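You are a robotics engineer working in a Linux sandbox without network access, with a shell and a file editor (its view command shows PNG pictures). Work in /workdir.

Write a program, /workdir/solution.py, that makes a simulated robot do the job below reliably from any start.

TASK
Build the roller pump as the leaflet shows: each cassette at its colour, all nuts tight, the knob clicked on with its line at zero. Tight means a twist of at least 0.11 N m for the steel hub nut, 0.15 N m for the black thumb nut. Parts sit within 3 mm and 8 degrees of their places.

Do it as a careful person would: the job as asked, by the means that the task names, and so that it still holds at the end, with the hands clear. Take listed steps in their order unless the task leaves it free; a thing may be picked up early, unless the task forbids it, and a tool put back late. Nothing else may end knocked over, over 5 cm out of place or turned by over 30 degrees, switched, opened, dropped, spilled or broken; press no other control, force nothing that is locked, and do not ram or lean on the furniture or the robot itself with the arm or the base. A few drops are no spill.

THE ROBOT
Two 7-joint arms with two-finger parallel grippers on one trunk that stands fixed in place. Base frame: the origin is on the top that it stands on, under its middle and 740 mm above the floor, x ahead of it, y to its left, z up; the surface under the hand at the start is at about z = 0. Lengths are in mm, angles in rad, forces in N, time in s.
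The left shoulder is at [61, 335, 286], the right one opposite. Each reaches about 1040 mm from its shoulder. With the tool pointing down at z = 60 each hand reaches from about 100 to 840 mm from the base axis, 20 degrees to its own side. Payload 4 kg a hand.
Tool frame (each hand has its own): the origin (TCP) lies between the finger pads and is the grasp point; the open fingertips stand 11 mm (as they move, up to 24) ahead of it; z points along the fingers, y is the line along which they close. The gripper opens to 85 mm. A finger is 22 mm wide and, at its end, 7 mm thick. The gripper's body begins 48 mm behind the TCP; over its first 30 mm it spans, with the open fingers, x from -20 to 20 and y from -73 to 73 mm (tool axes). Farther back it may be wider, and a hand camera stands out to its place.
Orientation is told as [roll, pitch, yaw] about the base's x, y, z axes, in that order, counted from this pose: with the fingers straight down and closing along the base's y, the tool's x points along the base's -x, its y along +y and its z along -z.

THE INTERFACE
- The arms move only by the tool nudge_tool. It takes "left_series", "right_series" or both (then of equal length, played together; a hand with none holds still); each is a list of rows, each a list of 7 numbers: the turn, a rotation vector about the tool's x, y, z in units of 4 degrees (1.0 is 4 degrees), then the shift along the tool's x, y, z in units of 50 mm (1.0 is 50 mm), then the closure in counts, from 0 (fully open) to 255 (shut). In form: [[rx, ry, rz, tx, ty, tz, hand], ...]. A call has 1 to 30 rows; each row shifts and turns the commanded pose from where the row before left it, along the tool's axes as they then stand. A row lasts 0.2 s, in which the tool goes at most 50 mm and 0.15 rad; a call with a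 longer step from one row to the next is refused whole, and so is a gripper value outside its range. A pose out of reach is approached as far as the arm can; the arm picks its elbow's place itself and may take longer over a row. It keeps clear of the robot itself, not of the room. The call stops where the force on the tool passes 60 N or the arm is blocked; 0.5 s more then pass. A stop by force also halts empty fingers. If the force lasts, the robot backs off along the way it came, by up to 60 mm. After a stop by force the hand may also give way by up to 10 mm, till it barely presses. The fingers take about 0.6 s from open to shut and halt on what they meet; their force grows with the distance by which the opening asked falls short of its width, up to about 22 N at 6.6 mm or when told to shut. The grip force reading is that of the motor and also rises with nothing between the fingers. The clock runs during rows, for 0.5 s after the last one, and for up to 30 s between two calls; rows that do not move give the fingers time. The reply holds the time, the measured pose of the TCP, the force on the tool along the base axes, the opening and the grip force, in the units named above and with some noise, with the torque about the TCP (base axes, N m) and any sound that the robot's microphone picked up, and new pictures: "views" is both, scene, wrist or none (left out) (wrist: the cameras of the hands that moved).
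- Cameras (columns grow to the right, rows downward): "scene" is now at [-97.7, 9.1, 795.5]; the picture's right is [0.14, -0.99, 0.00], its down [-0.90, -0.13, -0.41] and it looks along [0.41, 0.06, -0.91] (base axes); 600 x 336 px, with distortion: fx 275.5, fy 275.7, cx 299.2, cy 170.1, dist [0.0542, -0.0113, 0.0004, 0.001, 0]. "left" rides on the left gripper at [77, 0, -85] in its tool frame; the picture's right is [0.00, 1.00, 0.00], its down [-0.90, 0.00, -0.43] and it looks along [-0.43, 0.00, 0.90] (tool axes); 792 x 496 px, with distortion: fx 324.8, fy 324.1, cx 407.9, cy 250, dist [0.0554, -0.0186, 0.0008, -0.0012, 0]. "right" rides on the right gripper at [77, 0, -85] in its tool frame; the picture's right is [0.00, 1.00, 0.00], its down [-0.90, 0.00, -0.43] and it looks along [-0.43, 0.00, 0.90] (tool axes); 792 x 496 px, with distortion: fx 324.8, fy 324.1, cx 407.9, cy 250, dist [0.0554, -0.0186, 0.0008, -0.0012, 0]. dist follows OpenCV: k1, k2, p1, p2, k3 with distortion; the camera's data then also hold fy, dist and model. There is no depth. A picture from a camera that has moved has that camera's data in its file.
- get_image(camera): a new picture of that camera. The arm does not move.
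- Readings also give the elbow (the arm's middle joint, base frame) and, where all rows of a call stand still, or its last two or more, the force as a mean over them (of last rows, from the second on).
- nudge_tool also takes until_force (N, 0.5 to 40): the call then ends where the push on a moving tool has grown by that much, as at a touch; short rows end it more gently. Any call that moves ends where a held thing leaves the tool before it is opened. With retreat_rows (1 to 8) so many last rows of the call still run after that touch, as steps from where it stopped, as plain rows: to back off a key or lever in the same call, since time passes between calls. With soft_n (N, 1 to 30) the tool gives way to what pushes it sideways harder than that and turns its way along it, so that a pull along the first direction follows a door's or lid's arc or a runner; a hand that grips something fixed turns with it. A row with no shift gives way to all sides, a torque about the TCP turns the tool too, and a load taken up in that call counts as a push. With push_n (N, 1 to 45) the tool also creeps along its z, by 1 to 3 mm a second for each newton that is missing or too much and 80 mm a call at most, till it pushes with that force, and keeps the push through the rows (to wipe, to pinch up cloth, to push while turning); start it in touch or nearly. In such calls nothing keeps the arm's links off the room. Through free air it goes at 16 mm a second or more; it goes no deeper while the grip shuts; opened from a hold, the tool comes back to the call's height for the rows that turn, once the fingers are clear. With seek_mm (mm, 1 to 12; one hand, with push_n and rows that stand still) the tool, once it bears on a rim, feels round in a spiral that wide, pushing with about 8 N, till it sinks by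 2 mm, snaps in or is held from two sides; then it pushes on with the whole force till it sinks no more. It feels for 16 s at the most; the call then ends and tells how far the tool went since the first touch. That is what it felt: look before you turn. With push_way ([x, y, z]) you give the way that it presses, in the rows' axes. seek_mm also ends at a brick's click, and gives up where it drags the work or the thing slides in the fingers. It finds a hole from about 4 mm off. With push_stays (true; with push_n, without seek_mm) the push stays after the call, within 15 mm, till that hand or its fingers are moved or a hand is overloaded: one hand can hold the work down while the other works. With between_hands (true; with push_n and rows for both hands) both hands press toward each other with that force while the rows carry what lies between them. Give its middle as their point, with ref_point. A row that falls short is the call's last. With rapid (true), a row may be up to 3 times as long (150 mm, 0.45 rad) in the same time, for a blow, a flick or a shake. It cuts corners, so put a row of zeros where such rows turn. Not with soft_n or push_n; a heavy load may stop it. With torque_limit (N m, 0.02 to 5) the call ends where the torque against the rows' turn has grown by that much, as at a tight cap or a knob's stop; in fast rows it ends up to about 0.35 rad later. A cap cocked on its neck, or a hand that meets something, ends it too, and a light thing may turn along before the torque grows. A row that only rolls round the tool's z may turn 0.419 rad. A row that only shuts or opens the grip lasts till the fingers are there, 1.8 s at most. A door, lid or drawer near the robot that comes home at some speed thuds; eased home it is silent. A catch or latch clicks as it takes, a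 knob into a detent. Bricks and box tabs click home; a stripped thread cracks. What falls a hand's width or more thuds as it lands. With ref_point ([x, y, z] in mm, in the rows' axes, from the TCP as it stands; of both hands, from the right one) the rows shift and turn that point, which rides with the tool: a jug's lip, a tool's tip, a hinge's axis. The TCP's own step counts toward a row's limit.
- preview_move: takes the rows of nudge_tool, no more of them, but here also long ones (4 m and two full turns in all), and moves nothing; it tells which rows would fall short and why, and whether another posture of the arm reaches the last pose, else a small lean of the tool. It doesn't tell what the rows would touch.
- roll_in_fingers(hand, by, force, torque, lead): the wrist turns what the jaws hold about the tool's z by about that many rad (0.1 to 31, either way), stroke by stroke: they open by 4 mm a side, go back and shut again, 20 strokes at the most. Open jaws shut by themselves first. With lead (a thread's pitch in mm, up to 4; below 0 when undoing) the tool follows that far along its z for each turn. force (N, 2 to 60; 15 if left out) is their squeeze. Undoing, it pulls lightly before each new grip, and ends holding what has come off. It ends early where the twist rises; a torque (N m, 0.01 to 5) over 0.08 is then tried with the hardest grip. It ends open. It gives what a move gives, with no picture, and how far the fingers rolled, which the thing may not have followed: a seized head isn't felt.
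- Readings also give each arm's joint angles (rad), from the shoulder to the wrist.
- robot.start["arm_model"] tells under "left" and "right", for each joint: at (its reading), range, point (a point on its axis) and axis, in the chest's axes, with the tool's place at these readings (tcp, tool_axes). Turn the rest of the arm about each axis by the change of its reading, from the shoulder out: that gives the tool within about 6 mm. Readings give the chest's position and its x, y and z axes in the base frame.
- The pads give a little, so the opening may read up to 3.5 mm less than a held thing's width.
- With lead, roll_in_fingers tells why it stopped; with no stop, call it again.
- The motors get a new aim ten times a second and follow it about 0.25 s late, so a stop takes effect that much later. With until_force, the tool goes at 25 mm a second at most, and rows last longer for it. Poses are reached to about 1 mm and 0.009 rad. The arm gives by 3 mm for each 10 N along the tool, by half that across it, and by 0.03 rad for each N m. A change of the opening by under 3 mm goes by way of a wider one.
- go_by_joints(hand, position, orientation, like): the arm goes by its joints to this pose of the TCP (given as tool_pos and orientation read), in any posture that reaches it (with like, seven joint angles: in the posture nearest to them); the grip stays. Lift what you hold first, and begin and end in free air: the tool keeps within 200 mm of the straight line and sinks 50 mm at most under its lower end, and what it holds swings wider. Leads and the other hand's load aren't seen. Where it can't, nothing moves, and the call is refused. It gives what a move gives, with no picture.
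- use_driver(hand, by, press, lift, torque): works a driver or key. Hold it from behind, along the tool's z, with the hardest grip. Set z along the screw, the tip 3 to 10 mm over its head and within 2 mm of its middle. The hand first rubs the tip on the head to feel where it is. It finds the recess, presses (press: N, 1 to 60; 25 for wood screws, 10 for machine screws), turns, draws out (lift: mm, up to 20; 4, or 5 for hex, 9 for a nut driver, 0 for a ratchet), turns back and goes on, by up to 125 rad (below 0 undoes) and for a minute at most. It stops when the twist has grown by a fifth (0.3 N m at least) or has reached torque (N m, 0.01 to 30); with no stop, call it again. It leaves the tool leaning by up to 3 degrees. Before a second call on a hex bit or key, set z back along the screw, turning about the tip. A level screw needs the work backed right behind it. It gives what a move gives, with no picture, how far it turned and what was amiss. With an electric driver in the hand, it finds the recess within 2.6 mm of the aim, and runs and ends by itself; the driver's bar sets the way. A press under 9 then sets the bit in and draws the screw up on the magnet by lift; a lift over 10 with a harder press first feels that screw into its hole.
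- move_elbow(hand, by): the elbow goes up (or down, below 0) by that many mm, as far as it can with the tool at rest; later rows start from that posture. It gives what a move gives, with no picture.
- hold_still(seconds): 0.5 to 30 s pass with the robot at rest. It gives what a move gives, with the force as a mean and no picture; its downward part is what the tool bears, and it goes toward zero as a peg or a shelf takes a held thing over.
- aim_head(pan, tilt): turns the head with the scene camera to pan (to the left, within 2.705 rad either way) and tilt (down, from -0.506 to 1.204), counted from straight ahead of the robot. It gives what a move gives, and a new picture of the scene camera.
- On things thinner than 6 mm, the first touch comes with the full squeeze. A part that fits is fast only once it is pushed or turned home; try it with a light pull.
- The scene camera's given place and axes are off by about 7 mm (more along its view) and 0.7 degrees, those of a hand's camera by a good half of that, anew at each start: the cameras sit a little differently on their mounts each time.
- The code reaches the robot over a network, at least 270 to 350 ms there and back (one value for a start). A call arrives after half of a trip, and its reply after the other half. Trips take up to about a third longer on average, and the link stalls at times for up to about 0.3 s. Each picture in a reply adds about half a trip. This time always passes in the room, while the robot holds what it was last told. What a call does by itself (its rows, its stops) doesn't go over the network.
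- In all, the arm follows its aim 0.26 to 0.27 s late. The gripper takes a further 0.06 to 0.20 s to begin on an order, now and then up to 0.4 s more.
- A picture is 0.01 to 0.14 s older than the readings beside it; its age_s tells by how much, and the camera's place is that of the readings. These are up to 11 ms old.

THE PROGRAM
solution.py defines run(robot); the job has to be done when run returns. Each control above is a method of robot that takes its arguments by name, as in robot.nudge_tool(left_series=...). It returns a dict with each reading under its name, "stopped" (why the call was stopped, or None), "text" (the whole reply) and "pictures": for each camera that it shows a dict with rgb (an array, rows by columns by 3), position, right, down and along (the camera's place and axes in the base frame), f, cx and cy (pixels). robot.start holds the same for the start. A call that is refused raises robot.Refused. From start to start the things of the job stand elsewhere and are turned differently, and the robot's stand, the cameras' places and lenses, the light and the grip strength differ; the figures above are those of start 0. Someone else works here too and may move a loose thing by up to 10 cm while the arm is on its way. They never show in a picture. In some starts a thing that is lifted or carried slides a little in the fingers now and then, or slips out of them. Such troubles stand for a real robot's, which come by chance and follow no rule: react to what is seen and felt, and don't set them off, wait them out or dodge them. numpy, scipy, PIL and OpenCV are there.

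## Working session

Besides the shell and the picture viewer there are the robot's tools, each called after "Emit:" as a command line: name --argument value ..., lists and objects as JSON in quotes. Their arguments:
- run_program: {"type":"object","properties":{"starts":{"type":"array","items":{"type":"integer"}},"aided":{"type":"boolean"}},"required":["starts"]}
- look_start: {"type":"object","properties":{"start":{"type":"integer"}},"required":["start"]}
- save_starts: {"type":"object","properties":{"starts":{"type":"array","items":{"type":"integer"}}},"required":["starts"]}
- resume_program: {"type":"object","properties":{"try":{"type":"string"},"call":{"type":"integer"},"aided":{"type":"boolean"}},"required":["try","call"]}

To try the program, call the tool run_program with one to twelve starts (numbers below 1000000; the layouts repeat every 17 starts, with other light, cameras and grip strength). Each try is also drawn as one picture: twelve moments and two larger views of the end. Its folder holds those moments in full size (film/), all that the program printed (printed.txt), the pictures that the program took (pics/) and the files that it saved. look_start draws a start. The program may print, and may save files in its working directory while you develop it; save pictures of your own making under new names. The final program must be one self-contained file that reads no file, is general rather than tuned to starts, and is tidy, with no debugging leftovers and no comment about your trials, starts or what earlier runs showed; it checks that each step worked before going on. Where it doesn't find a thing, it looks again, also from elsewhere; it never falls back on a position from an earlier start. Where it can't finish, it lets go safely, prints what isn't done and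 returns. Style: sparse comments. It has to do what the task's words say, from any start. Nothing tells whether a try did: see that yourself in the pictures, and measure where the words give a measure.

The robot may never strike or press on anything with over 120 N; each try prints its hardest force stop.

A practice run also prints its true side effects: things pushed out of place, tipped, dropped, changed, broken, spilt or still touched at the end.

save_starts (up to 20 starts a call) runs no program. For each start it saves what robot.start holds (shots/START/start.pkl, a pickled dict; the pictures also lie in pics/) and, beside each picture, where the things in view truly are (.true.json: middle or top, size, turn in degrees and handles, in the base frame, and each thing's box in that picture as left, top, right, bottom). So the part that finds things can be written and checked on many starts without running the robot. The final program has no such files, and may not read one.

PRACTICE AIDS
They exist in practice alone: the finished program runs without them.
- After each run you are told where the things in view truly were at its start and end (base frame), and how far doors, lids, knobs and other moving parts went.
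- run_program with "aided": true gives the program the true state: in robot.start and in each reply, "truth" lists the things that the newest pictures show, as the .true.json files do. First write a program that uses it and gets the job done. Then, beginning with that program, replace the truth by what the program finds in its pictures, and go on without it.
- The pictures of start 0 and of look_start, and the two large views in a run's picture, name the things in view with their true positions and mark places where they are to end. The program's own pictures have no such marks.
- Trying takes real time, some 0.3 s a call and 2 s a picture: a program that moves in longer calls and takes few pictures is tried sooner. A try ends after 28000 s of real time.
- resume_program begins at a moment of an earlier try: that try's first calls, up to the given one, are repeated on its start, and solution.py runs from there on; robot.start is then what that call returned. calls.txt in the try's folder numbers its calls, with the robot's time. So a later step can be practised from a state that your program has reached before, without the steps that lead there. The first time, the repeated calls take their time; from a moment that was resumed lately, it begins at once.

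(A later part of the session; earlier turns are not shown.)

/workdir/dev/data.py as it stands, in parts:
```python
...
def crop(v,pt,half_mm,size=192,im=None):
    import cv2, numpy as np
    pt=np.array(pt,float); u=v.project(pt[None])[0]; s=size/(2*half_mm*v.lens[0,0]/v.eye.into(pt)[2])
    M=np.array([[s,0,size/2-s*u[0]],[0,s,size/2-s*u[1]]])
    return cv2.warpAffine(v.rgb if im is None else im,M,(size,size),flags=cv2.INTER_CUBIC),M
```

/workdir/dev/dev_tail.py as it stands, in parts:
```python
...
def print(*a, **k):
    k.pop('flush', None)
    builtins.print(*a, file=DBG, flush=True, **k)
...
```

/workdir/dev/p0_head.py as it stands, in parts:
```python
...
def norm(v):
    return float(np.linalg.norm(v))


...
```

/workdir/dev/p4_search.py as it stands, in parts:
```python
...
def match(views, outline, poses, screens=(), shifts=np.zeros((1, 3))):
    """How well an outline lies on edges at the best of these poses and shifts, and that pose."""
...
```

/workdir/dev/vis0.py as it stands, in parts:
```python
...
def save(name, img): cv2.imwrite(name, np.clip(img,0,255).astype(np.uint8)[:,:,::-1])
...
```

```bash
cd /workdir; cat > dev/f1.py <<'EOF'
import glob,re,numpy as np
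for f in sorted(glob.glob('/workdir/runs/*/dbg.txt')):
    L=open(f).read().split('\n')
    for i,l in enumerate(L):
        m=re.match(r'\[\d+ \d+\] pick (.*?) (\d) \[(.*?)\] (left|right) (\S+) (\S+) \[(.*?)\] (\S+)',l)
        if m:
            lean=np.array(m.group(7).split(),float)
            if np.linalg.norm(lean)>50:
                out=[]
                for k in L[i+1:i+16]:
                    if ' pick ' in k: break
                    if 'Trying' in k or 'shut' in k or 'set down' in k or '  at ' in k or 'inspected' in k: out.append(k[:90])
                print(f.split('/')[3],m.group(1),m.group(2),m.group(3),m.group(4),'lean %.0f'%np.linalg.norm(lean),m.group(8))
                for o in out: print('      ',o)
EOF
python dev/f1.py
```

```text
013_start10 thumb nut 3  228.45 -541.67   -0.   right lean 72 55.71
       Trying again: the fingers met something at the thumb nut
       [165 406]   at right [ 193.7 -541.7   24. ] [ -0.08 -71.62] 37.20 [0.8 0.2 1.5]
013_start10 thumb nut 3  227.77 -541.38    0.   right lean 54 303.35
       [180 442] shut 25.10 [ 0.25 -0.17  0.12] [-0.07  0.18  0.19]
       [185 453] set down [ 225.   -549.94   11.82] [0.19 0.27 1.25] [ 0.5 -0.1 -0.1]
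       [191 466] inspected thumb nut 2 [ 211.58 -551.13    0.  ] 62.75 0.56 True
013_start10 thumb nut 2  211.58 -551.13    0.   right lean 54 301.33
       [200 487] shut 24.90 [ 0.13 -0.29 -0.4 ] [ 0.   -0.02 -0.15]
       [205 499] set down [ 225.   -549.94    7.  ] [-0.14 -0.89 -0.36] [ 0.2 -0.9  0.1]
       [211 512] inspected thumb nut 0 [ 218.73 -562.09    0.  ] 0.00 0.74 True
013_start12 knob 2 426.36 201.48  -0.   left lean 54 290.59
       Trying again: the left hand was stopped: stopped in row 20 (left hand): the arm was blocke
       [165 386]   at left [425.9 284.6  90.6] [-44.46  -0.28] 39.00 [ 0.1  0.1 -0.5]
013_start12 knob 2 426.36 201.48  -0.   left lean 54 290.59
       Trying again: the left hand was stopped: stopped in row 3 (left hand): the arm was blocked
       [170 396]   at left [425.2 320.3 132.1] [-46.49  -0.27] 38.90 [0.4 0.7 0.3]
013_start12 knob 2 426.36 201.48  -0.   left lean 54 290.59
       Trying again: the left hand was stopped: stopped in row 3 (left hand): the arm was blocked
       [175 407]   at left [424.3 348.3 153.9] [-47.97  -0.01] 38.90 [-0.6  0.1  0.8]
013_start12 knob 2 426.36 201.48  -0.   left lean 54 290.59
       Trying again: the left hand was stopped: stopped in row 3 (left hand): the arm was blocked
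       [180 417]   at left [425.2 368.4 162.8] [-49.26  -0.12] 38.70 [ 0.2 -0.3  0.5]
013_start12 knob 2 426.36 201.48  -0.   left lean 54 290.59
       Trying again: the left hand was stopped: stopped in row 3 (left hand): the arm was blocked
       [185 428]   at left [426.3 375.8 160.3] [-49.99  -0.18] 38.70 [-0.4  0.2 -0.4]
013_start12 knob 2 426.36 201.48  -0.   left lean 54 290.59
       Trying again: the left hand was stopped: stopped in row 3 (left hand): the arm was blocked
       [190 438]   at left [423.8 377.  159.7] [-51.99   0.55] 38.90 [-0.3 -0.4 -0.6]
013_start12 knob 2 426.36 201.48  -0.   left lean 54 290.59
       Trying again: the left hand was stopped: stopped in row 2 (left hand): the arm was blocked
       [195 448]   at left [424.9 396.5 172.8] [-51.96   0.25] 38.80 [0.2 0.  0.3]
013_start9 thumb nut 3  320.56 -527.87   -0.   right lean 72 58.34
       Trying again: the fingers met something at the thumb nut
       [62 177]   at right [ 296.9 -541.1   24.1] [ 35.82 -62.02] 37.20 [-1.  -0.2  2.2]
013_start9 thumb nut 3  320.11 -527.86   -0.   right lean 54 304.51
       [77 206] shut 23.80 [0.25 0.19 0.46] [ 0.15  0.   -0.19]
       [82 218] set down [ 325.   -524.89   11.82] [-0.2  -0.15  0.41] [0.2 0.1 0.9]
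       [88 230] inspected thumb nut 2 [ 320.86 -532.51    0.  ] 60.30 0.56 True
015_start1 thumb nut 3  334.85 -506.09   -0.   left lean 72 161.84
       Trying again: the fingers met something at the thumb nut
       [146 384]   at left [ 321.2 -481.    24. ] [-61.85 -36.  ] 36.80 [-0.6 -0.2  3.5]
015_start12 hub nut 3 422.26 101.4   -0.   left lean 63 302.66
       [152 412] shut 24.70 [ 0.21 -0.27  0.1 ] [ 0.03 -0.14  0.35]
       [157 423] set down [422.5  102.5   11.82] [ 0.26 -0.46  1.56] [-0.1 -0.2  1. ]
       [163 437] inspected hub nut hub nut 2 [409.82 106.81   0.  ] 32.71 0.27 0.97 False
       [175 477] inspected hub nut hub nut 1 [775.23 542.59   0.  ] -28.97 0.11 0.79 False
       [196 570] inspected hub nut hub nut 2 [303.12 -36.97  60.2 ] -174.62 0.22 0.70 False
015_start2 hub nut 3 456.07 297.72  -0.   left lean 63 71.35
       [137 380] shut 24.20 [ 0.52 -0.36 -1.28] [ 0.21 -0.31  0.38]
       [143 392] set down [450.   307.5   11.82] [ 0.74 -0.29  1.01] [-0.3 -0.4  0.1]
       [151 407] inspected hub nut hub nut 2 [452.87 315.74   0.  ] -120.14 0.38 0.72 True
015_start6 hub nut 3 400.11 112.04  -0.   left lean 54 301.35
       [214 586] shut 24.80 [-0.29  0.1   0.56] [ 0.32 -0.09  0.45]
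       [219 597] set down [410.   122.5   11.82] [0.17 0.42 1.38] [-0.2 -0.6  0.1]
       [225 610] inspected hub nut hub nut 2 [408.9  115.79  -0.  ] 60.39 0.39 0.99 True
015_start9 thumb nut 3  311.7 -554.7   -0.  right lean 63 59.93
       [72 211] shut 24.80 [ 0.49  0.8  -0.24] [ 0.15  0.   -0.19]
       [77 222] set down [ 300.   -547.5    11.82] [ 0.81 -0.26  1.4 ] [0.4 0.3 0.4]
       [85 237] inspected thumb nut thumb nut 2 [ 304.69 -536.77    0.  ] -151.52 0.52 0.99 True
020_start151 thumb nut 3  407.86 -286.18   -0.   right lean 63 54.59
       [468 1167] shut 24.30 [-0.24 -0.5  -0.13] [-0.14 -0.01 -0.09]
       [473 1177] set down [ 407.5  -275.     11.82] [-0.17  1.09  1.14] [-1.   0.2  0.5]
       [479 1190] inspected thumb nut thumb nut 2 [ 403.   -266.86    0.  ] -58.96 0.68 0.99 True
027_start215 hub nut 3 575.04 165.59  -0.   left lean 72 286.07
       Trying again: the fingers met something at the hub nut
       [80 774]   at left [575.5 201.4  24.7] [-72.02  -0.42] 37.70 [-0.4 -0.2  0.4]
027_start215 hub nut 3 575.08 165.51  -0.   left lean 72 286.06
       Trying again: the fingers met something at the hub nut
       [89 791]   at left [575.5 201.   24.6] [-71.91   0.3 ] 37.60 [-0.7 -0.1  1.2]
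027_start215 hub nut 3 575.08 165.74  -0.   left lean 54 249.59
       [101 812] shut 24.20 [-0.39  0.08  0.26] [-0.08  0.06 -0.08]
       [107 825] set down [575.   225.    11.82] [2.19 0.34 0.72] [-0.7  0.3  0.4]
       [116 841] inspected hub nut hub nut 2 [584.86 230.68  -0.  ] -105.40 0.49 0.65 True
```

```bash
cd /workdir/dev; grep -n "def clearance" -B22 -A32 p1_vision.py p0_head.py p2_parts.py p3_arm.py | cut -d- -f3- | cut -c1-140; grep -n "72\|lean" ../runs/025_start215/dbg.txt 2>/dev/null | head; cat ../runs/025_start215/printed.txt
```

```text
        dx, dy = (cv2.Sobel(image, cv2.CV_32F, *order, scale=1 / 8) for order in ((1, 0), (0, 1)))
        xx, yy, xy = ((a * b).mean(2) for a, b in ((dx, dx), (dy, dy), (dx, dy)))
        return cv2.GaussianBlur(cv2.merge([xx - yy, 2 * xy]) / (xx + yy + 0.03 ** 2)[..., None], (0, 0), 0.7)


def likeness(tint, colour, spread):
    return np.exp(-0.5 * (((tint - colour) / spread) ** 2).sum(-1))


CORNERS = np.array([[x, y, z] for x in (-1, 1) for y in (-1, 1) for z in (-1, 1)], float)


def gripper_boxes(width):
    """Middle, half size and padding, in the tool frame, of pads, links, body, wrist and camera."""
    h, tip = width / 2, tip_reach(width)
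    fingers = [[0, h + 3.5, tip - 19, 11, 3.8, 19, 0], [0, h + 9, tip - 33, 8, 6, 17, 0],
               [0, h + 15, tip - 48, 19, 14, 12, 1], [0, 0.4 * h + 33, tip - 68, 19, 0.1 * h + 20, 17, 1]]
    rest = [[0, 0, -95, 30, 42, 30, 2], [0, 0, -225, 0, 0, 85, 49], [0, 0, -WRIST, 0, 0, 0, 66],
            [70, 0, -100, 30, 24, 26, 5]]
    return np.array([np.multiply(f, [1, s, 1, 1, 1, 1, 1]) for f in fingers for s in (-1, 1)] + rest)


p1_vision.py:130:def clearance(tool, width, points, load=0.0):
    """Least gap between the hand, with a load of that radius, and the points.

    The table counts too, but its height is known so well that a smaller gap will do.
    """
    boxes = gripper_boxes(width)
    if load:
        boxes = np.vstack([boxes, [0, 0, 20, 0.7 * load, 0.7 * load, 14, 0.3 * load]])
    lows = tool.out(boxes[:, :3])[:, 2] - boxes[:, 3:6] @ np.abs(tool.axes[2]) - boxes[:, 6]
    near = tool.into(points[points[:, 2] > lows.min() - (25 if load else 0.3)])
    near = near[(np.abs(near - [0, 0, -160]) < [140, 110, 250]).all(1)]
    gaps = np.linalg.norm(np.maximum(np.abs(near[:, None] - boxes[:, :3]) - boxes[:, 3:6], 0), axis=2) - boxes[:, 6]
    return min(gaps.min(initial=40.0), 12 * lows[:4].min(), 3 * lows[4:12].min())


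def hidden(eye, points, boxes):
    """Which points lie in or behind one of the boxes, each a pose and a half size."""
    behind = np.zeros(len(points), bool)
    for pose, half in boxes:
        start = pose.into(eye)
        rays = pose.into(points) - start + 1e-9
        one, two = (-np.array(half) - start) / rays, (half - start) / rays
        enter, leave = np.minimum(one, two).max(1), np.maximum(one, two).min(1)
        behind |= (enter < leave) & (leave > 0) & (enter < 1)
    return behind


# An outline is a table with a row for each sample of an edge: point, outward normal,
# tangent, and the change of colour expected along the normal (zero for any).
ANY = np.zeros(3)
LIGHTER = np.ones(3) / np.sqrt(3)


Trying again: the left hand was stopped: stopped in row 7 (left hand): the held thing left the tool; the commanded pose is now the measured one
Trying again: the fingers met something at the roller
Trying again: the fingers met something at the roller
Trying again: the plate is not where it was
Trying again: the left hand was stopped: stopped in row 1 (left hand): the held thing left the tool; the commanded pose is now the measured one
Trying again: no hand can take the hub nut
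Trying again: no hand can take the hub nut
Trying again: no hand can take the hub nut
Trying again: no hand can take the hub nut
Trying again: no hand can take the hub nut
Trying again: no hand can take the hub nut
Trying again: no hand can take the hub nut
Cannot go on: too many tries
Not fitted, or not tight: hub nut, blue cassette, orange cassette, guard, thumb nut, thumb nut, knob
```

```bash
cd /workdir/dev; cat t_stat.py; cat t_edge.py; cat x10.py; cat x11.py; cat x7.py; cat dev_tail.py
```

```text
"""Planning statistics: plain builds, and tipped parts at random places."""
from data import *
import json,time,os,multiprocessing as mp
os.environ['OMP_NUM_THREADS']='1'
exec(src('p0_head.py','p1_vision.py','p2_parts.py','p3_arm.py','p4_search.py','p5_plan.py','p6_job.py','dev_truth.py'))
np.set_printoptions(precision=0,suppress=True,linewidth=200)
cv2.setNumThreads(1)
def dbg(*a): pass
LAY=pickle.load(open('layouts.pkl','rb'))
def job_of(i):
    class R: start=pickle.load(open(f'../shots/{i}/start.pkl','rb')); Refused=KeyError
    job=Job(R); b=job.bench; fill_from_truth(b,LAY[i]); d=b.drive.pos
    b.table=np.array([[-70,d[1]-700],[d[0]+430,d[1]+700]]); b.walls=walls(b.table)
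    for a in job.arms: a.suppose([a.parking]); a.joints=a.linkage.elbow_lifted(a.joints)
    job.story=[]
    def trav(arm,goal):
        way,risk=b.route(arm,goal)
        if risk>=1: job.story.append('RISK%.1f'%risk)
        arm.suppose(way)
    def pick(g):
        a=g.arm; job.park(b.other(a)); job.last_arm=a; a.width=g.width+SPREAD; trav(a,g.goal.backed(HOVER)); a.suppose([g.goal,g.goal.raised(12).backed(93)])
        b.loose.remove(g.part); a.load=g.part; job.g=g; a.width=g.width
    def set_down(a,place):
        g=job.g; goal=place*g.tool; trav(a,goal.raised(90)); a.suppose([goal,goal.backed(45).raised(60)]); a.load=None
        k=g.part.kind; name=k.name+str(k.upright.lies.index(k))
        if g.landing:
            lies=k.upright.lies; tilt=lambda ax:np.degrees(np.arccos(np.clip(ax[2,2],-1,1)))
            inner=INNER[k]; ax=place.axes@inner
            cand=[l for l in lies if abs(tilt(INNER[l])-tilt(ax))<abs(tilt(inner)-tilt(ax))-1] or [k.upright]
            k=min(cand,key=lambda l:abs(tilt(INNER[l])-tilt(ax))+(30 if k.upright is PLATE and l is not PLATE else 0))
            if k.upright in (PLATE,ROTOR): k=k.upright
            yaw=np.arctan2(ax[1,2],ax[0,2]) if k not in KINDS else place.yaw
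            b.loose.append(Part(k,Pose.level(*place.pos[:2],0,yaw)))
        else: b.loose.append(Part(k,Pose.level(*place.pos[:2],0,place.yaw)))
        job.story.append('%s:%s%s'%(a.name[0],'turn ' if g.landing else 'move ',name))
    def slide_out(part):
        for arm,tool,shift in islice(b.slidings(part),20):
            if b.route(arm,tool.backed(HOVER))[1]<1:
                part.pose=Pose(part.pose.pos+shift,part.pose.axes); job.story.append('slide %s'%shift); return True
        return False
    job.pick,job.set_down,job.travel,job.slide_out=pick,set_down,trav,slide_out
    for a in job.arms: a.unwind=lambda a=a:setattr(a,"joints",a.easy_joints.copy())
    for a in job.arms: a.lift_elbow=lambda a=a:setattr(a,"joints",a.linkage.elbow_lifted(a.joints))
    def mount(step):
        a,seat=job.fetch(step); g=job.g; goal=b.seating(a,seat,g.width,g.tool)[1]*g.tool
        trav(a,goal.raised(90)); a.suppose([goal,goal.raised(90)]); a.load=None; seat.filled=True
    job.mount=mount
    return job
INNER={}
for k in KINDS:
    INNER[k]=np.eye(3)
    for l in k.lies[1:]:
        e=k.solid(np.array([0,0,1e4]))
        P,Q=k.body-k.body.mean(0),l.body-l.body.mean(0); INNER[l]=Rotation.align_vectors(Q,P)[0].as_matrix()
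def plain(i):
    job=job_of(i); t0=time.time()
    try:
        for step in job.bench.steps:
            while not all(s.filled for s in step): job.mount(step)
    except (Trouble,Stuck) as e: job.story.append('FAIL %s'%e)
    return i,job.story,round(time.time()-t0)
def tipped(n):
    rng=np.random.default_rng(n); job=job_of([i for i in range(17) if i!=15][n%16]); b=job.bench; t0=time.time()
    k=int(rng.integers(13)); seat=b.seats[k]; step=[s for s in b.steps if seat in s][0]
    for s in b.seats:
        if s is seat or s not in step and b.seats.index(s)>k: continue
        s.filled=True; b.loose.remove([p for p in b.loose if p.kind is s.kind][0])
    old=[p for p in b.loose if p.kind is seat.kind][0]; b.loose.remove(old)
    lie=seat.kind.lies[int(rng.integers(len(seat.kind.lies)))]
    tree=cKDTree(b.obstacles(job.arms[0]))
    while True:
        at=old.pose.pos+rng.uniform(0,.8)*(b.drive.pos-old.pose.pos)+rng.normal(0,45,3)
        part=Part(lie,Pose.level(*at[:2],0,rng.uniform(0,TAU))); dr=b.drive.into(part.pose.pos)
        if tree.query(part.points)[0].min()>5 and not(-92<dr[0]<58 and abs(dr[1])<80) and b.leaflet.into(part.pose.pos)[0]<0: break
    b.loose.append(part); gap=tree.query(part.points)[0].min(); ok=True
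    try: job.mount(step); job.park(job.last_arm)
    except (Trouble,Stuck) as e: job.story.append('FAIL'); ok=False
    return n,ok,lie.name,lie.upright.lies.index(lie),part.pose.pos[:2],round(gap),job.story,round(time.time()-t0)
if __name__=='__main__':
    with mp.Pool(2) as P:
        if sys.argv[1]=='plain':
            for r in P.imap(plain,[*range(15),16]): print(r,flush=True)
        else:
            res=[]
            for r in P.imap(tipped,[int(a) for a in sys.argv[2:]] if len(sys.argv)>3 else range(int(sys.argv[2]))):
                res.append(r)
                if not r[1] or r[-1]>25 or len(r[-2])>2 or 'RISK' in str(r): print(r,flush=True)
            print(np.mean([r[1] for r in res]),np.mean([r[-1] for r in res]))
"""Dropped parts that have rolled against something."""
from t_stat import *
import t_stat
ERR=pickle.load(open('leaf_err2.pkl','rb'))
def true_leaflet():
    b=block((0,3.5),(-210,210),(0,265),3); b[:,0]+=b[:,2]*np.tan(np.pi/6)
    return np.vstack([b,block((0,192),(-210,210),(0,3),3)])
TL=true_leaflet()
def edge(n,show=False):
    rng=np.random.default_rng(n); job=job_of([i for i in range(17) if i!=15][n%16]); b=job.bench; t0=time.time()
    k=int(rng.choice([1,2,3,4,6,6,10,11,12,12,0,5])); seat=b.seats[k]; step=[s for s in b.steps if seat in s][0]
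    for s in b.seats:
        if s is seat or s not in step and b.seats.index(s)>k: continue
        s.filled=True; b.loose.remove([p for p in b.loose if p.kind is s.kind][0])
    old=[p for p in b.loose if p.kind is seat.kind][0]; b.loose.remove(old)
    lie=seat.kind.lies[int(rng.integers(len(seat.kind.lies)))]
    things={'leaflet':b.leaflet.out(TL),'drive':b.drive.out(block((-92,58),(-80,80),(-DECK,0),3)),'trunk':column(0,0,50,0,45,3),
            'base':np.vstack([column(*a.shoulder[:2],46,0,60,3) for a in job.arms]),'parts':np.vstack([b.rest.out(REST_BODY),*(p.points for p in b.loose)])}
    trees={k:cKDTree(v) for k,v in things.items()}
    want=['leaflet','leaflet','drive','parts','leaflet','base','trunk','drive'][n//16%8]
    while True:
        at=old.pose.pos+rng.uniform(0,.8)*(b.drive.pos-old.pose.pos)+rng.normal(0,90,3); way=about_z(rng.uniform(0,TAU))[0]
        part=Part(lie,Pose.level(*at[:2],0,rng.uniform(0,TAU))); dr=b.drive.into(part.pose.pos); lf=b.leaflet.into(part.pose.pos)
        if -92<dr[0]<58 and abs(dr[1])<80 or lf[0]>0 and abs(lf[1])<212 or min(t.query(part.points)[0].min() for t in trees.values())<8 or not b.on_table(part.pose.pos): continue
        gone=0; stop=rng.uniform(1.5,5)
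        while gone<350:
            gaps={k:t.query(part.points,distance_upper_bound=60)[0].min() for k,t in trees.items()}; hit=min(gaps,key=gaps.get)
            if gaps[hit]<stop+.2: break
            d=min(gaps[hit],60)-stop; part.pose=Pose(part.pose.pos+d*way,part.pose.axes); gone+=d
        if gone<350 and hit==want and part.pose.pos[0]>-30: break
    lf=b.leaflet.into(part.pose.pos)[:2]; e=ERR[n%len(ERR)]; b.leaflet=b.leaflet*Pose.level(e[0],e[1],0,np.radians(e[2]))
    b.loose.append(part); ok=True; at=part.pose.pos[:2]
    if show: return job,part,step
    try: job.mount(step); job.park(job.last_arm)
    except (Trouble,Stuck) as e: job.story.append('FAIL'); ok=False
    return n,ok,hit,lie.name,lie.upright.lies.index(lie),lf if hit=='leaflet' else at,job.story,round(time.time()-t0)
if __name__=='__main__':
    with mp.Pool(2) as P:
        res=[]
        for r in P.imap(edge,[int(a) for a in sys.argv[1:]] if len(sys.argv)>2 else range(int(sys.argv[1]))):
            res.append(r)
            if not r[1] or 'RISK' in str(r) or len(sys.argv)>2: print(r,flush=True)
        for h in ('leaflet','drive','parts','base','trunk'): print(h,sum(r[1] for r in res if r[2]==h),'of',sum(r[2]==h for r in res))


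def true_state(arm, kind, near):
    c = [x for x in arm.reply.get('truth') or [] if KIND_OF.get(x['name']) is kind]
    c.sort(key=lambda x: norm(np.subtract(x['centre'][:2], near[:2])))
    return c and (c[0]['centre'], c[0]['tilt'])


def experiment(robot):
    job = Job(robot)
    job.persist(job.survey)
    bench = job.bench
    rng = np.random.default_rng(int(robot.start['right_tool_pos'][0] * 10))
    checkpoint(job, 'surveyed')
    order = [ROLLER, HUB_NUT, ROLLER, KNOB, THUMB_NUT]
    k0 = int(rng.integers(5))
    fixed = cKDTree(np.vstack([bench.drive.out(block((-92, 58), (-80, 80), (-DECK, 0), 2)),
                               bench.leaflet.out(block((2, 192), (-211, 211), (0, 4), 2))]))

    def gap(p): return fixed.query(p.points)[0].min()
    result = []
    inspect = job.inspect

    def told(guess):
        inspect(guess)
        dbg('   truth', true_state(job.last_arm, guess.kind.upright, guess.pose.pos))
    job.inspect = told

    def mend():
        for _ in range(8):
            if bench.missing():
                job.find_missing(3)
                if bench.missing(): raise Stuck('not found')
            odd = [p for p in bench.loose if p.kind not in KINDS or (p.kind.upright is STATE.get('kind') and min(gap(p), 99) < 12)]
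            if not odd: return
            if not any(chain(map(job.bring_out, odd + bench.beside(odd[0])), map(job.slide_out, odd))): raise Trouble('no hand can')
        raise Stuck('rounds')

    def step():
        for arm in job.arms:
            if arm.load: job.set_down(arm)
        mend()


    def tip(kind):
        grasp = best_first(g for p in bench.loose if p.kind is kind for g in bench.mountings(p)[:1])[0]
        arm = grasp.arm
        job.pick(grasp)
        held = Grasp(0, arm, Part(kind, arm.pose * arm.load.pose), arm.load.width, arm.load.pose.inverse())
        spot = next(bench.free_places(held)).pos
        for yaw in rng.permutation(AROUND):
            goal = Pose(spot + rng.uniform(65, 90) * UP, attitude(yaw) @ turn([0, 1.35, 0]))
            if (clearance(goal, 85, bench.obstacles(arm)) > 15 and arm.spare_reach(goal) > 20
                    and abs(arm.twist(goal) - np.pi) < 2.2 and bench.route(arm, goal)[1] < 1):
                job.go(arm, goal)
                break
        arm.jaws(arm.width + 14)
        arm.load = None
        job.get_clear(arm)
        job.find_missing(3)

    def stage(part):
        others = cKDTree(np.vstack([p.points for p in bench.loose if p is not part] + [bench.rest.out(REST_BODY)]))
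        for attempt in range(40):
            where = rng.choice(['drive', 'drive', 'leaflet'])
            if where == 'drive':
                way = bench.drive.axes @ about_z(rng.uniform(0, TAU))[0]
                at = bench.drive.out([-17, 0, 0]) + 150 * way
            else:
                side = rng.choice([-1, 1])
                way, at = side * bench.leaflet.axes[:, 1], bench.leaflet.out([rng.uniform(20, 170), side * 260, 0])
            there, stop = Part(part.kind, Pose.level(*at[:2], 0, rng.uniform(0, TAU))), rng.uniform(2.5, 4.5)
            for _ in range(12):
                there.pose = Pose(there.pose.pos - (gap(there) - stop) * way, there.pose.axes)
            if others.query(there.points)[0].min() < 30: continue
            for g in bench.supposing(part, there.pose, bench.movings)[:6]:
                if bench.room(g.arm, g.goal, g.width, SPREAD, bench.obstacles(g.arm, part)) > 0 and bench.can_carry(g, there.pose):
                    dbg('STAGING', where, there.pose.pos, stop)
                    job.pick(g)
                    job.set_down(g.arm, there.pose)
                    return where
        return None

    for kind in (order * 3)[k0:]:
        if STATE['t'] > 600: break
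        STATE['kind'] = kind
        where = lie = None
        try:
            if rng.random() < 0.65: tip(kind)
            parts = sorted((p for p in bench.loose if p.kind.upright is kind), key=lambda p: (p.kind in KINDS, -min(len(bench.mountings(p)), 1)))
            if parts:
                lie = kind.lies.index(parts[0].kind)
                where = stage(parts[0])
                dbg('STAGED', kind.name, lie, where, [round(gap(p), 1) for p in bench.loose if p.kind.upright is kind])
        except Trouble as e:
            dbg('trouble in setup', e)
            job.get_clear(job.last_arm)
        t1 = STATE['t']
        try:
            job.persist(step)
            result.append('%s%s %s %.0fs' % (kind.name, lie, where, STATE['t'] - t1))
            checkpoint(job, 'mended %d' % len(result))
        except Stuck as e:
            result.append('%s%s %s STUCK %s' % (kind.name, lie, where, e))
            break
    say(result)
    job.withdraw()


def experiment(robot):
    robot.start = {**robot.start, 'arm_model': pickle.load(open('/workdir/shots/11/start.pkl', 'rb'))['arm_model']}
    job = Job(robot)
    bench = job.bench
    stock = bench.take_stock

    def take_stock(views):
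        for seat in bench.seats[:6]: seat.filled = True
        stock(views)
    bench.take_stock = take_stock
    job.persist(job.survey)
    checkpoint(job, 'surveyed')
    dbg('loose', [(p.kind.name, p.pose.pos) for p in bench.loose])
    try:
        job.persist(job.mount, bench.steps[3])
    except Stuck as stuck:
        say('Stuck:', stuck)
    job.withdraw()
    say('open:', [s.kind.name for s in job.bench.seats if not s.filled])


def experiment(robot):
    job = Job(robot)
    try:
        job.build()
    except (Stuck, robot.Refused) as stuck:
        say('Stuck:', stuck)
    job.withdraw()
    say('open:', [s.kind.name for s in job.bench.seats if not s.filled])

import pickle, time, traceback
np.set_printoptions(precision=2, suppress=True, linewidth=200)
LOG, STATE = [], dict(calls=0, t=0.0, tag='')
BY_NAME = {k.name: k for k in KINDS}
QUICK, ROLLS, TURNS = False, 4, 12.5


import builtins
DBG = open('dbg.txt', 'w')
def print(*a, **k):
    k.pop('flush', None)
    builtins.print(*a, file=DBG, flush=True, **k)
def say(*a):
    builtins.print(*a); print(*a)


def dbg(*a):
    STATE['tag'] = str(a[0])
    print('[%d %.0f]' % (STATE['calls'], STATE['t']), *(('%.2f' % x) if isinstance(x, (float, np.floating)) else x for x in a), flush=True)


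class Recorder:
    def __init__(self, robot):
        self._r, self.start, self.Refused = robot, robot.start, robot.Refused

    def __getattr__(self, name):
        def call(**kw):
            STATE['calls'] += 1
            r = getattr(self._r, name)(**kw)
            STATE['t'] = r.get('t', STATE['t'])
            odd = [l for l in r['text'].split('\n') if l and not l.startswith(('t:', 'left_', 'right_', 'chest', 'head', 'left joints', 'right joints', 'every row')) and 'picture' not in l[:30]]
            if odd: print('   <%d %s>' % (STATE['calls'], name), ' | '.join(odd)[:600], flush=True)
            keep = {k: v for k, v in r.items() if k != 'text'}
            if r.get('pictures'):
                keep['pictures'] = {h: {**p, 'rgb': cv2.imencode('.jpg', p['rgb'], [1, 97, cv2.IMWRITE_JPEG_SAMPLING_FACTOR, cv2.IMWRITE_JPEG_SAMPLING_FACTOR_444])[1]} for h, p in r['pictures'].items()}
            LOG.append((STATE['calls'], name, kw, keep))
            return r
        return call


def pk(p): return None if p is None else (p.pos, p.axes)
def up(p): return None if p is None else Pose(*p)


def snapshot(job):
    b = job.bench
    return dict(calls=STATE['calls'], cams=[(pk(a.camera.mount), a.camera.biases, a.closure) for a in job.arms], drive=pk(b.drive),
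                leaflet=pk(b.leaflet), rest=pk(b.rest), turn=b.rotor_turn, table=b.table, filled=[s.filled for s in b.seats],
                loose=[(p.kind.name, pk(p.pose)) for p in b.loose], lies=[p.kind.upright.lies.index(p.kind) for p in b.loose])


def restore(job, s):
    b = job.bench
    STATE['calls'] = s['calls']
    for a, (e, bi, c) in zip(job.arms, s['cams']):
        a.camera.mount, a.camera.biases, a.closure = up(e) if len(e) == 2 else camera_mount(e), bi, c
        a.camera.bias = turn(np.mean(bi, 0))
    b.drive, b.leaflet, b.rest, b.rotor_turn = up(s['drive']), up(s['leaflet']), up(s['rest']), s['turn']
    d = b.drive.pos
    b.table = s.get('table', np.array([[-70, d[1] - 700], [d[0] + 430, d[1] + 700]]))
    b.walls = walls(b.table)
    for seat, f in zip(b.seats, s['filled']): seat.filled = f
    b.loose = [Part(BY_NAME[n].lies[i], up(p)) for (n, p), i in zip(s['loose'], s.get('lies', [0] * 20))]


SNAPS = []


def checkpoint(job, name):
    SNAPS.append((name, snapshot(job)))
    dbg('CHECKPOINT', name)


def report(job):
    arm = job.last_arm
    dbg('  at', arm.name, arm.pose.pos, np.degrees(yaw_and_lean(arm.pose.axes)[1]), arm.width, arm.force)


def run(robot):
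    robot = Recorder(robot)
    try:
        experiment(robot)
    except Exception:
        say(traceback.format_exc()[-400:])
        print(traceback.format_exc())
    print('cpu', time.process_time())
    pickle.dump((LOG, SNAPS), open('log.pkl', 'wb'))


def resume(robot, run, name):
    import glob
    snaps = dict(pickle.load(open(glob.glob('/workdir/runs/%s*/log.pkl' % run)[0], 'rb'))[1])
    job = Job.__new__(Job)
    if 'arm_model' not in robot.start:
        robot.start = {**robot.start, 'arm_model': pickle.load(open('/workdir/shots/0/start.pkl', 'rb'))['arm_model']}
    job.__init__(robot)
    restore(job, snaps[name])
    return job
```

```bash
cd /workdir; ls runs/027_start215 runs/027_start215/film; ls runs/013_start10/film; python -c "
from PIL import Image
im=Image.open('runs/027_start215/film/'+sorted(__import__('os').listdir('runs/027_start215/film'))[3]); print(im.size)"
```

```text
runs/027_start215:
calls.txt
dbg.txt
film
film.png
log.pkl
pics
printed.txt
solution.py

runs/027_start215/film:
00_562s.png
01_592s.png
02_662s.png
03_697s.png
04_736s.png
05_775s.png
06_861s.png
07_908s.png
08_957s.png
09_1028s.png
10_1149s.png
11_1149s.png
(640, 400)ls: cannot access 'runs/013_start10/film': No such file or directory
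```

```bash
cd /workdir; python -c "
from PIL import Image
import os
d='runs/027_start215/film/'; fs=sorted(os.listdir(d))
W=Image.new('RGB',(1920,1200))
for i,k in enumerate([3,5,7,8]):
    W.paste(Image.open(d+fs[k]).resize((960,600),Image.LANCZOS),((i%2)*960,(i//2)*600))
W.save('/tmp/f.png')"
```

```text
(no output)
```

View /tmp/f.png

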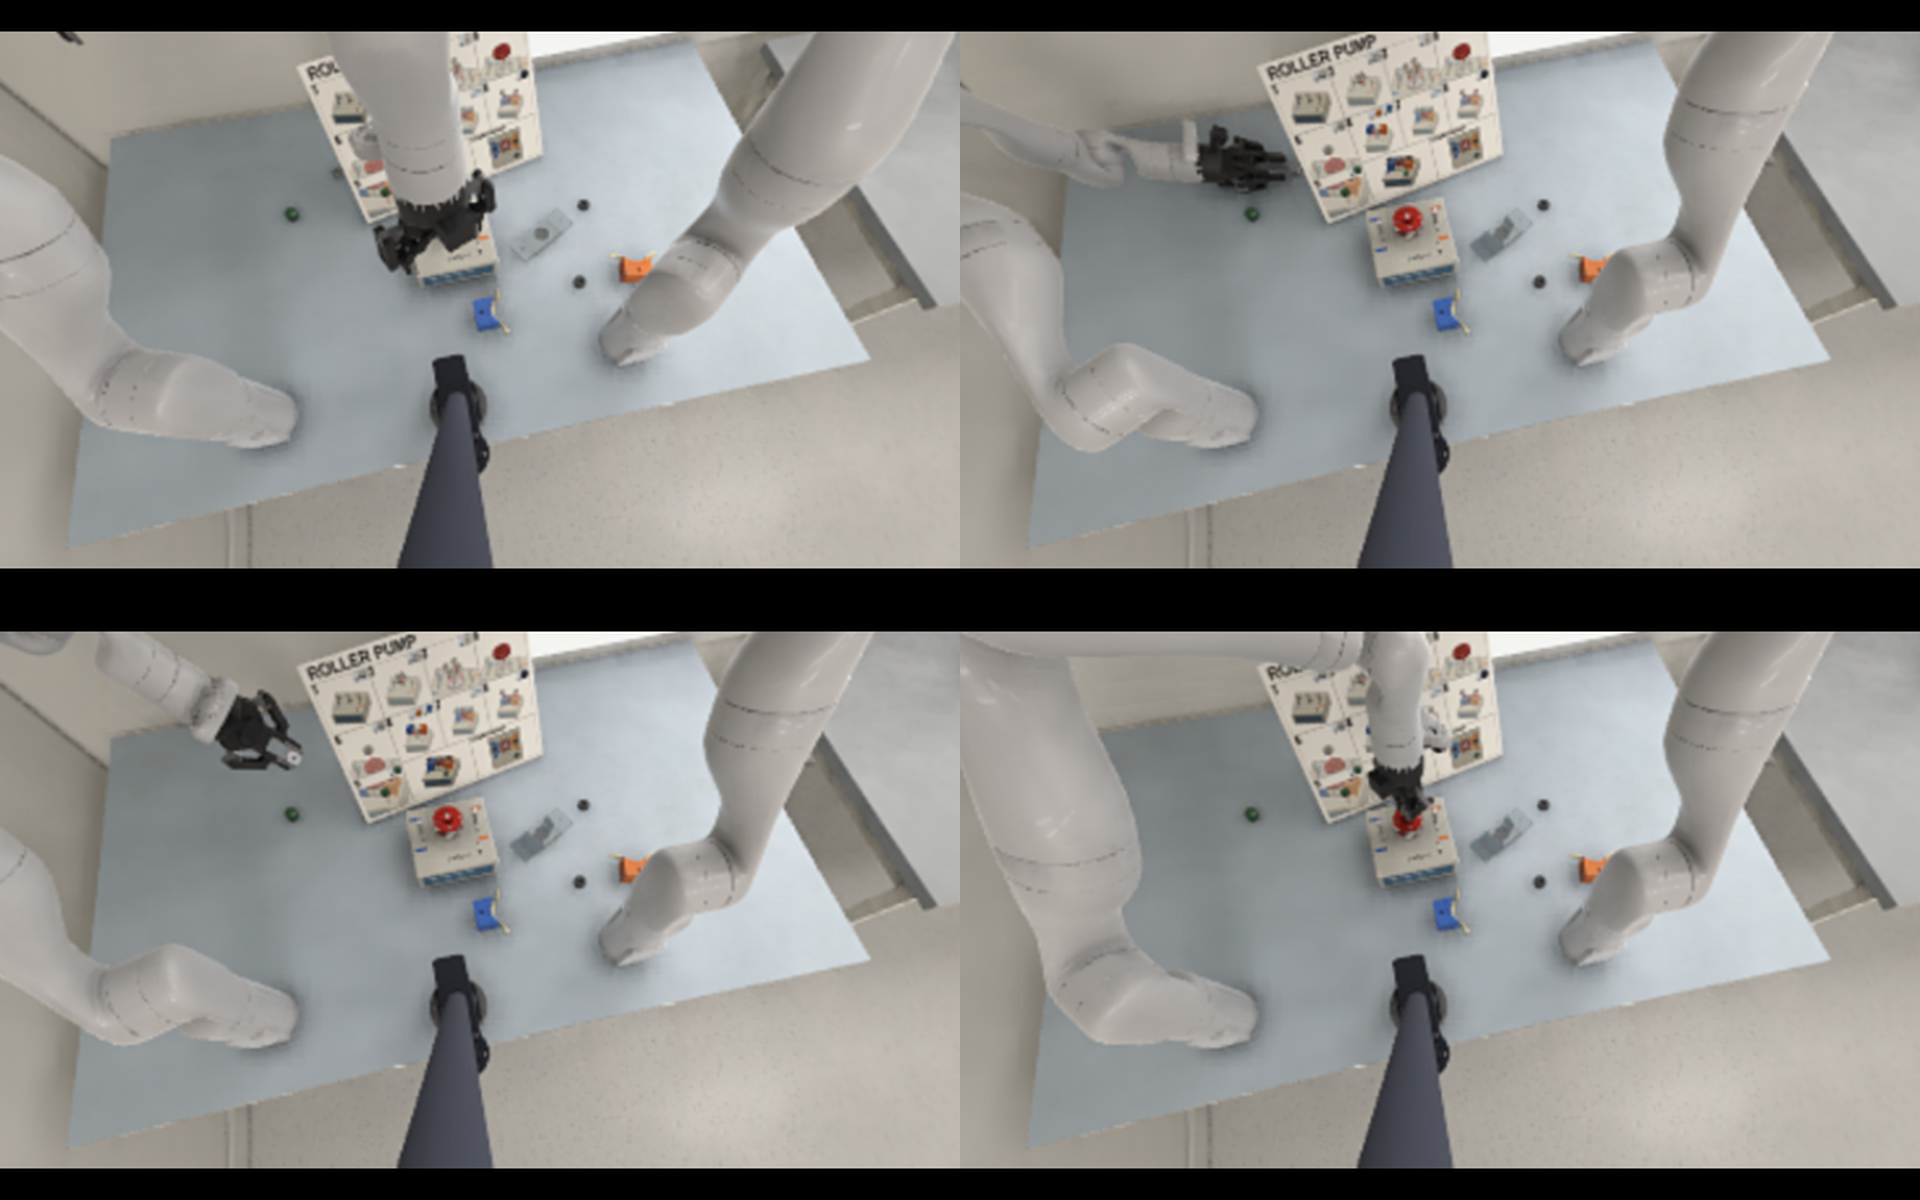

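```bash
cd /workdir; python -c "
from PIL import Image
import os
d='runs/027_start215/film/'; fs=sorted(os.listdir(d))
W=Image.new('RGB',(1800,1200))
for i,(k,box) in enumerate([(5,(80,55,230,155)),(7,(80,10,230,110)),(8,(220,20,370,120)),(3,(210,80,360,180))]):
    W.paste(Image.open(d+fs[k]).crop(box).resize((900,600),Image.LANCZOS),((i%2)*900,(i//2)*600))
W.save('/tmp/f.png')"; sed -n 1,105p dev/p1_vision.py
```

```text
# ---------------------------------------------------------------- pictures

def tool_pose(reply, hand):
    angles = reply[hand + '_orientation']
    return Pose(reply[hand + '_tool_pos'], Rotation.from_euler('xyz', angles).as_matrix() @ FLIP)


def camera_mount(error):
    return Pose(CAM_AT + error[:3], CAM_AXES @ turn(error[3:]))


class Camera:
    """A hand camera: its pose in the tool frame, and the bias of its reported axes."""

    def __init__(self):
        self.mount = camera_mount(np.zeros(6))
        self.biases, self.bias = [], np.eye(3)


class View:
    def __init__(self, reply, hand, camera):
        pic = reply['pictures'][hand]
        self.camera, self.width = camera, reply[hand + '_width']
        self.rgb = pic['rgb'].astype(np.float32)
        self.lens = np.array([[pic['f'], 0, pic['cx']], [0, pic['fy'], pic['cy']], [0, 0, 1.0]])
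        self.dist = np.array(pic['dist'], float)
        self.read = tool_pose(reply, hand)
        told = np.array([pic['right'], pic['down'], pic['along']]).T
        self.told = Rotation.from_matrix(told @ CAM_AXES.T).as_matrix()
        if len(camera.biases) < 8:
            camera.biases.append(turn_of(self.read.axes @ self.told.T))
            camera.bias = turn(np.mean(camera.biases, 0))
        self.clear = self.beside_gripper()

    @property
    def tool(self):
        # The camera's reported axes are finer than the tool's orientation reading.
        return Pose(self.read.pos, self.camera.bias @ self.told)

    @property
    def eye(self):
        return self.tool * self.camera.mount

    def pixels(self, q):
        depth = np.maximum(q[..., 2], 1e-3)
        x, y = np.clip(q[..., 0] / depth, -1.6, 1.6), np.clip(q[..., 1] / depth, -1.2, 1.2)
        k1, k2, p1, p2, k3 = self.dist
        r2 = x * x + y * y
        k = 1 + r2 * (k1 + r2 * (k2 + r2 * k3))
        u = x * k + 2 * p1 * x * y + p2 * (r2 + 2 * x * x)
        v = y * k + p1 * (r2 + 2 * y * y) + 2 * p2 * x * y
        return np.stack([u, v], -1) * self.lens.diagonal()[:2] + self.lens[:2, 2]

    def project(self, points):
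        return self.pixels(self.eye.into(points))

    def on_level(self, uv, z):
        flat = cv2.undistortPoints(np.array(uv, float).reshape(-1, 1, 2), self.lens, self.dist)[:, 0]
        eye = self.eye
        rays = np.c_[flat, np.ones(len(flat))] @ eye.axes.T
        return eye.pos + rays * ((z - eye.pos[2]) / np.minimum(rays[:, 2], -1e-3))[:, None]

    def sample(self, uv, image=None):
        image = self.rgb if image is None else image
        grid = np.atleast_3d(uv.reshape(-1, 1, 2) if uv.ndim < 3 else uv).astype(np.float32)
        found = cv2.remap(image, grid, None, cv2.INTER_LINEAR) if grid.size else np.zeros(0)
        return found.reshape(uv.shape[:-1] + image.shape[2:])

    def cover(self, mask, uv):
        hull = cv2.convexHull(np.round(uv).astype(np.int32))
        cv2.fillConvexPoly(mask, hull, 0)

    def beside_gripper(self):
        """1 where the picture shows the room, 0 on the gripper and at the border."""
        mask = np.zeros(self.rgb.shape[:2], np.float32)
        mask[2:-2, 2:-2] = 1
        mount = self.camera.mount
        for box in gripper_boxes(self.width)[:9]:
            self.cover(mask, self.pixels(mount.into(box[:3] + CORNERS * box[3:6])))
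        return mask

    def shows(self, points, screens):
        inside = self.sample(self.project(points), self.clear) > 0.99
        inside[inside] = ~hidden(self.eye.pos, points[inside], screens)
        return inside

    @cached_property
    def tint(self):
        """Log lightness, red over green and blue over green, against the table round about."""
        r, g, b = cv2.split(np.log(cv2.GaussianBlur(self.rgb, (0, 0), 0.8) + 10))
        tint = cv2.merge([(r + g + b) / 3, r - g, b - g])
        small, clear = tint[::4, ::4], self.clear[::4, ::4] > 0
        bluish = small[..., 2] - small[..., 1]
        low, high = np.percentile(bluish[clear], [70, 90])
        table = np.median(small[clear & (bluish >= low) & (bluish <= high)], 0)
        ground = table
        for spread in ([0.6, 0.03, 0.03], [0.15, 0.02, 0.02]):
            weight = (clear * likeness(small, ground, spread))[..., None].astype(np.float32)
            total, count = (np.atleast_3d(cv2.GaussianBlur(a, (0, 0), 10)) for a in (weight * small, weight))
            ground = (total + 0.01 * table) / (count + 0.01)
        return tint - cv2.resize(ground, tint.shape[1::-1])

    @cached_property
    def ridges(self):
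```

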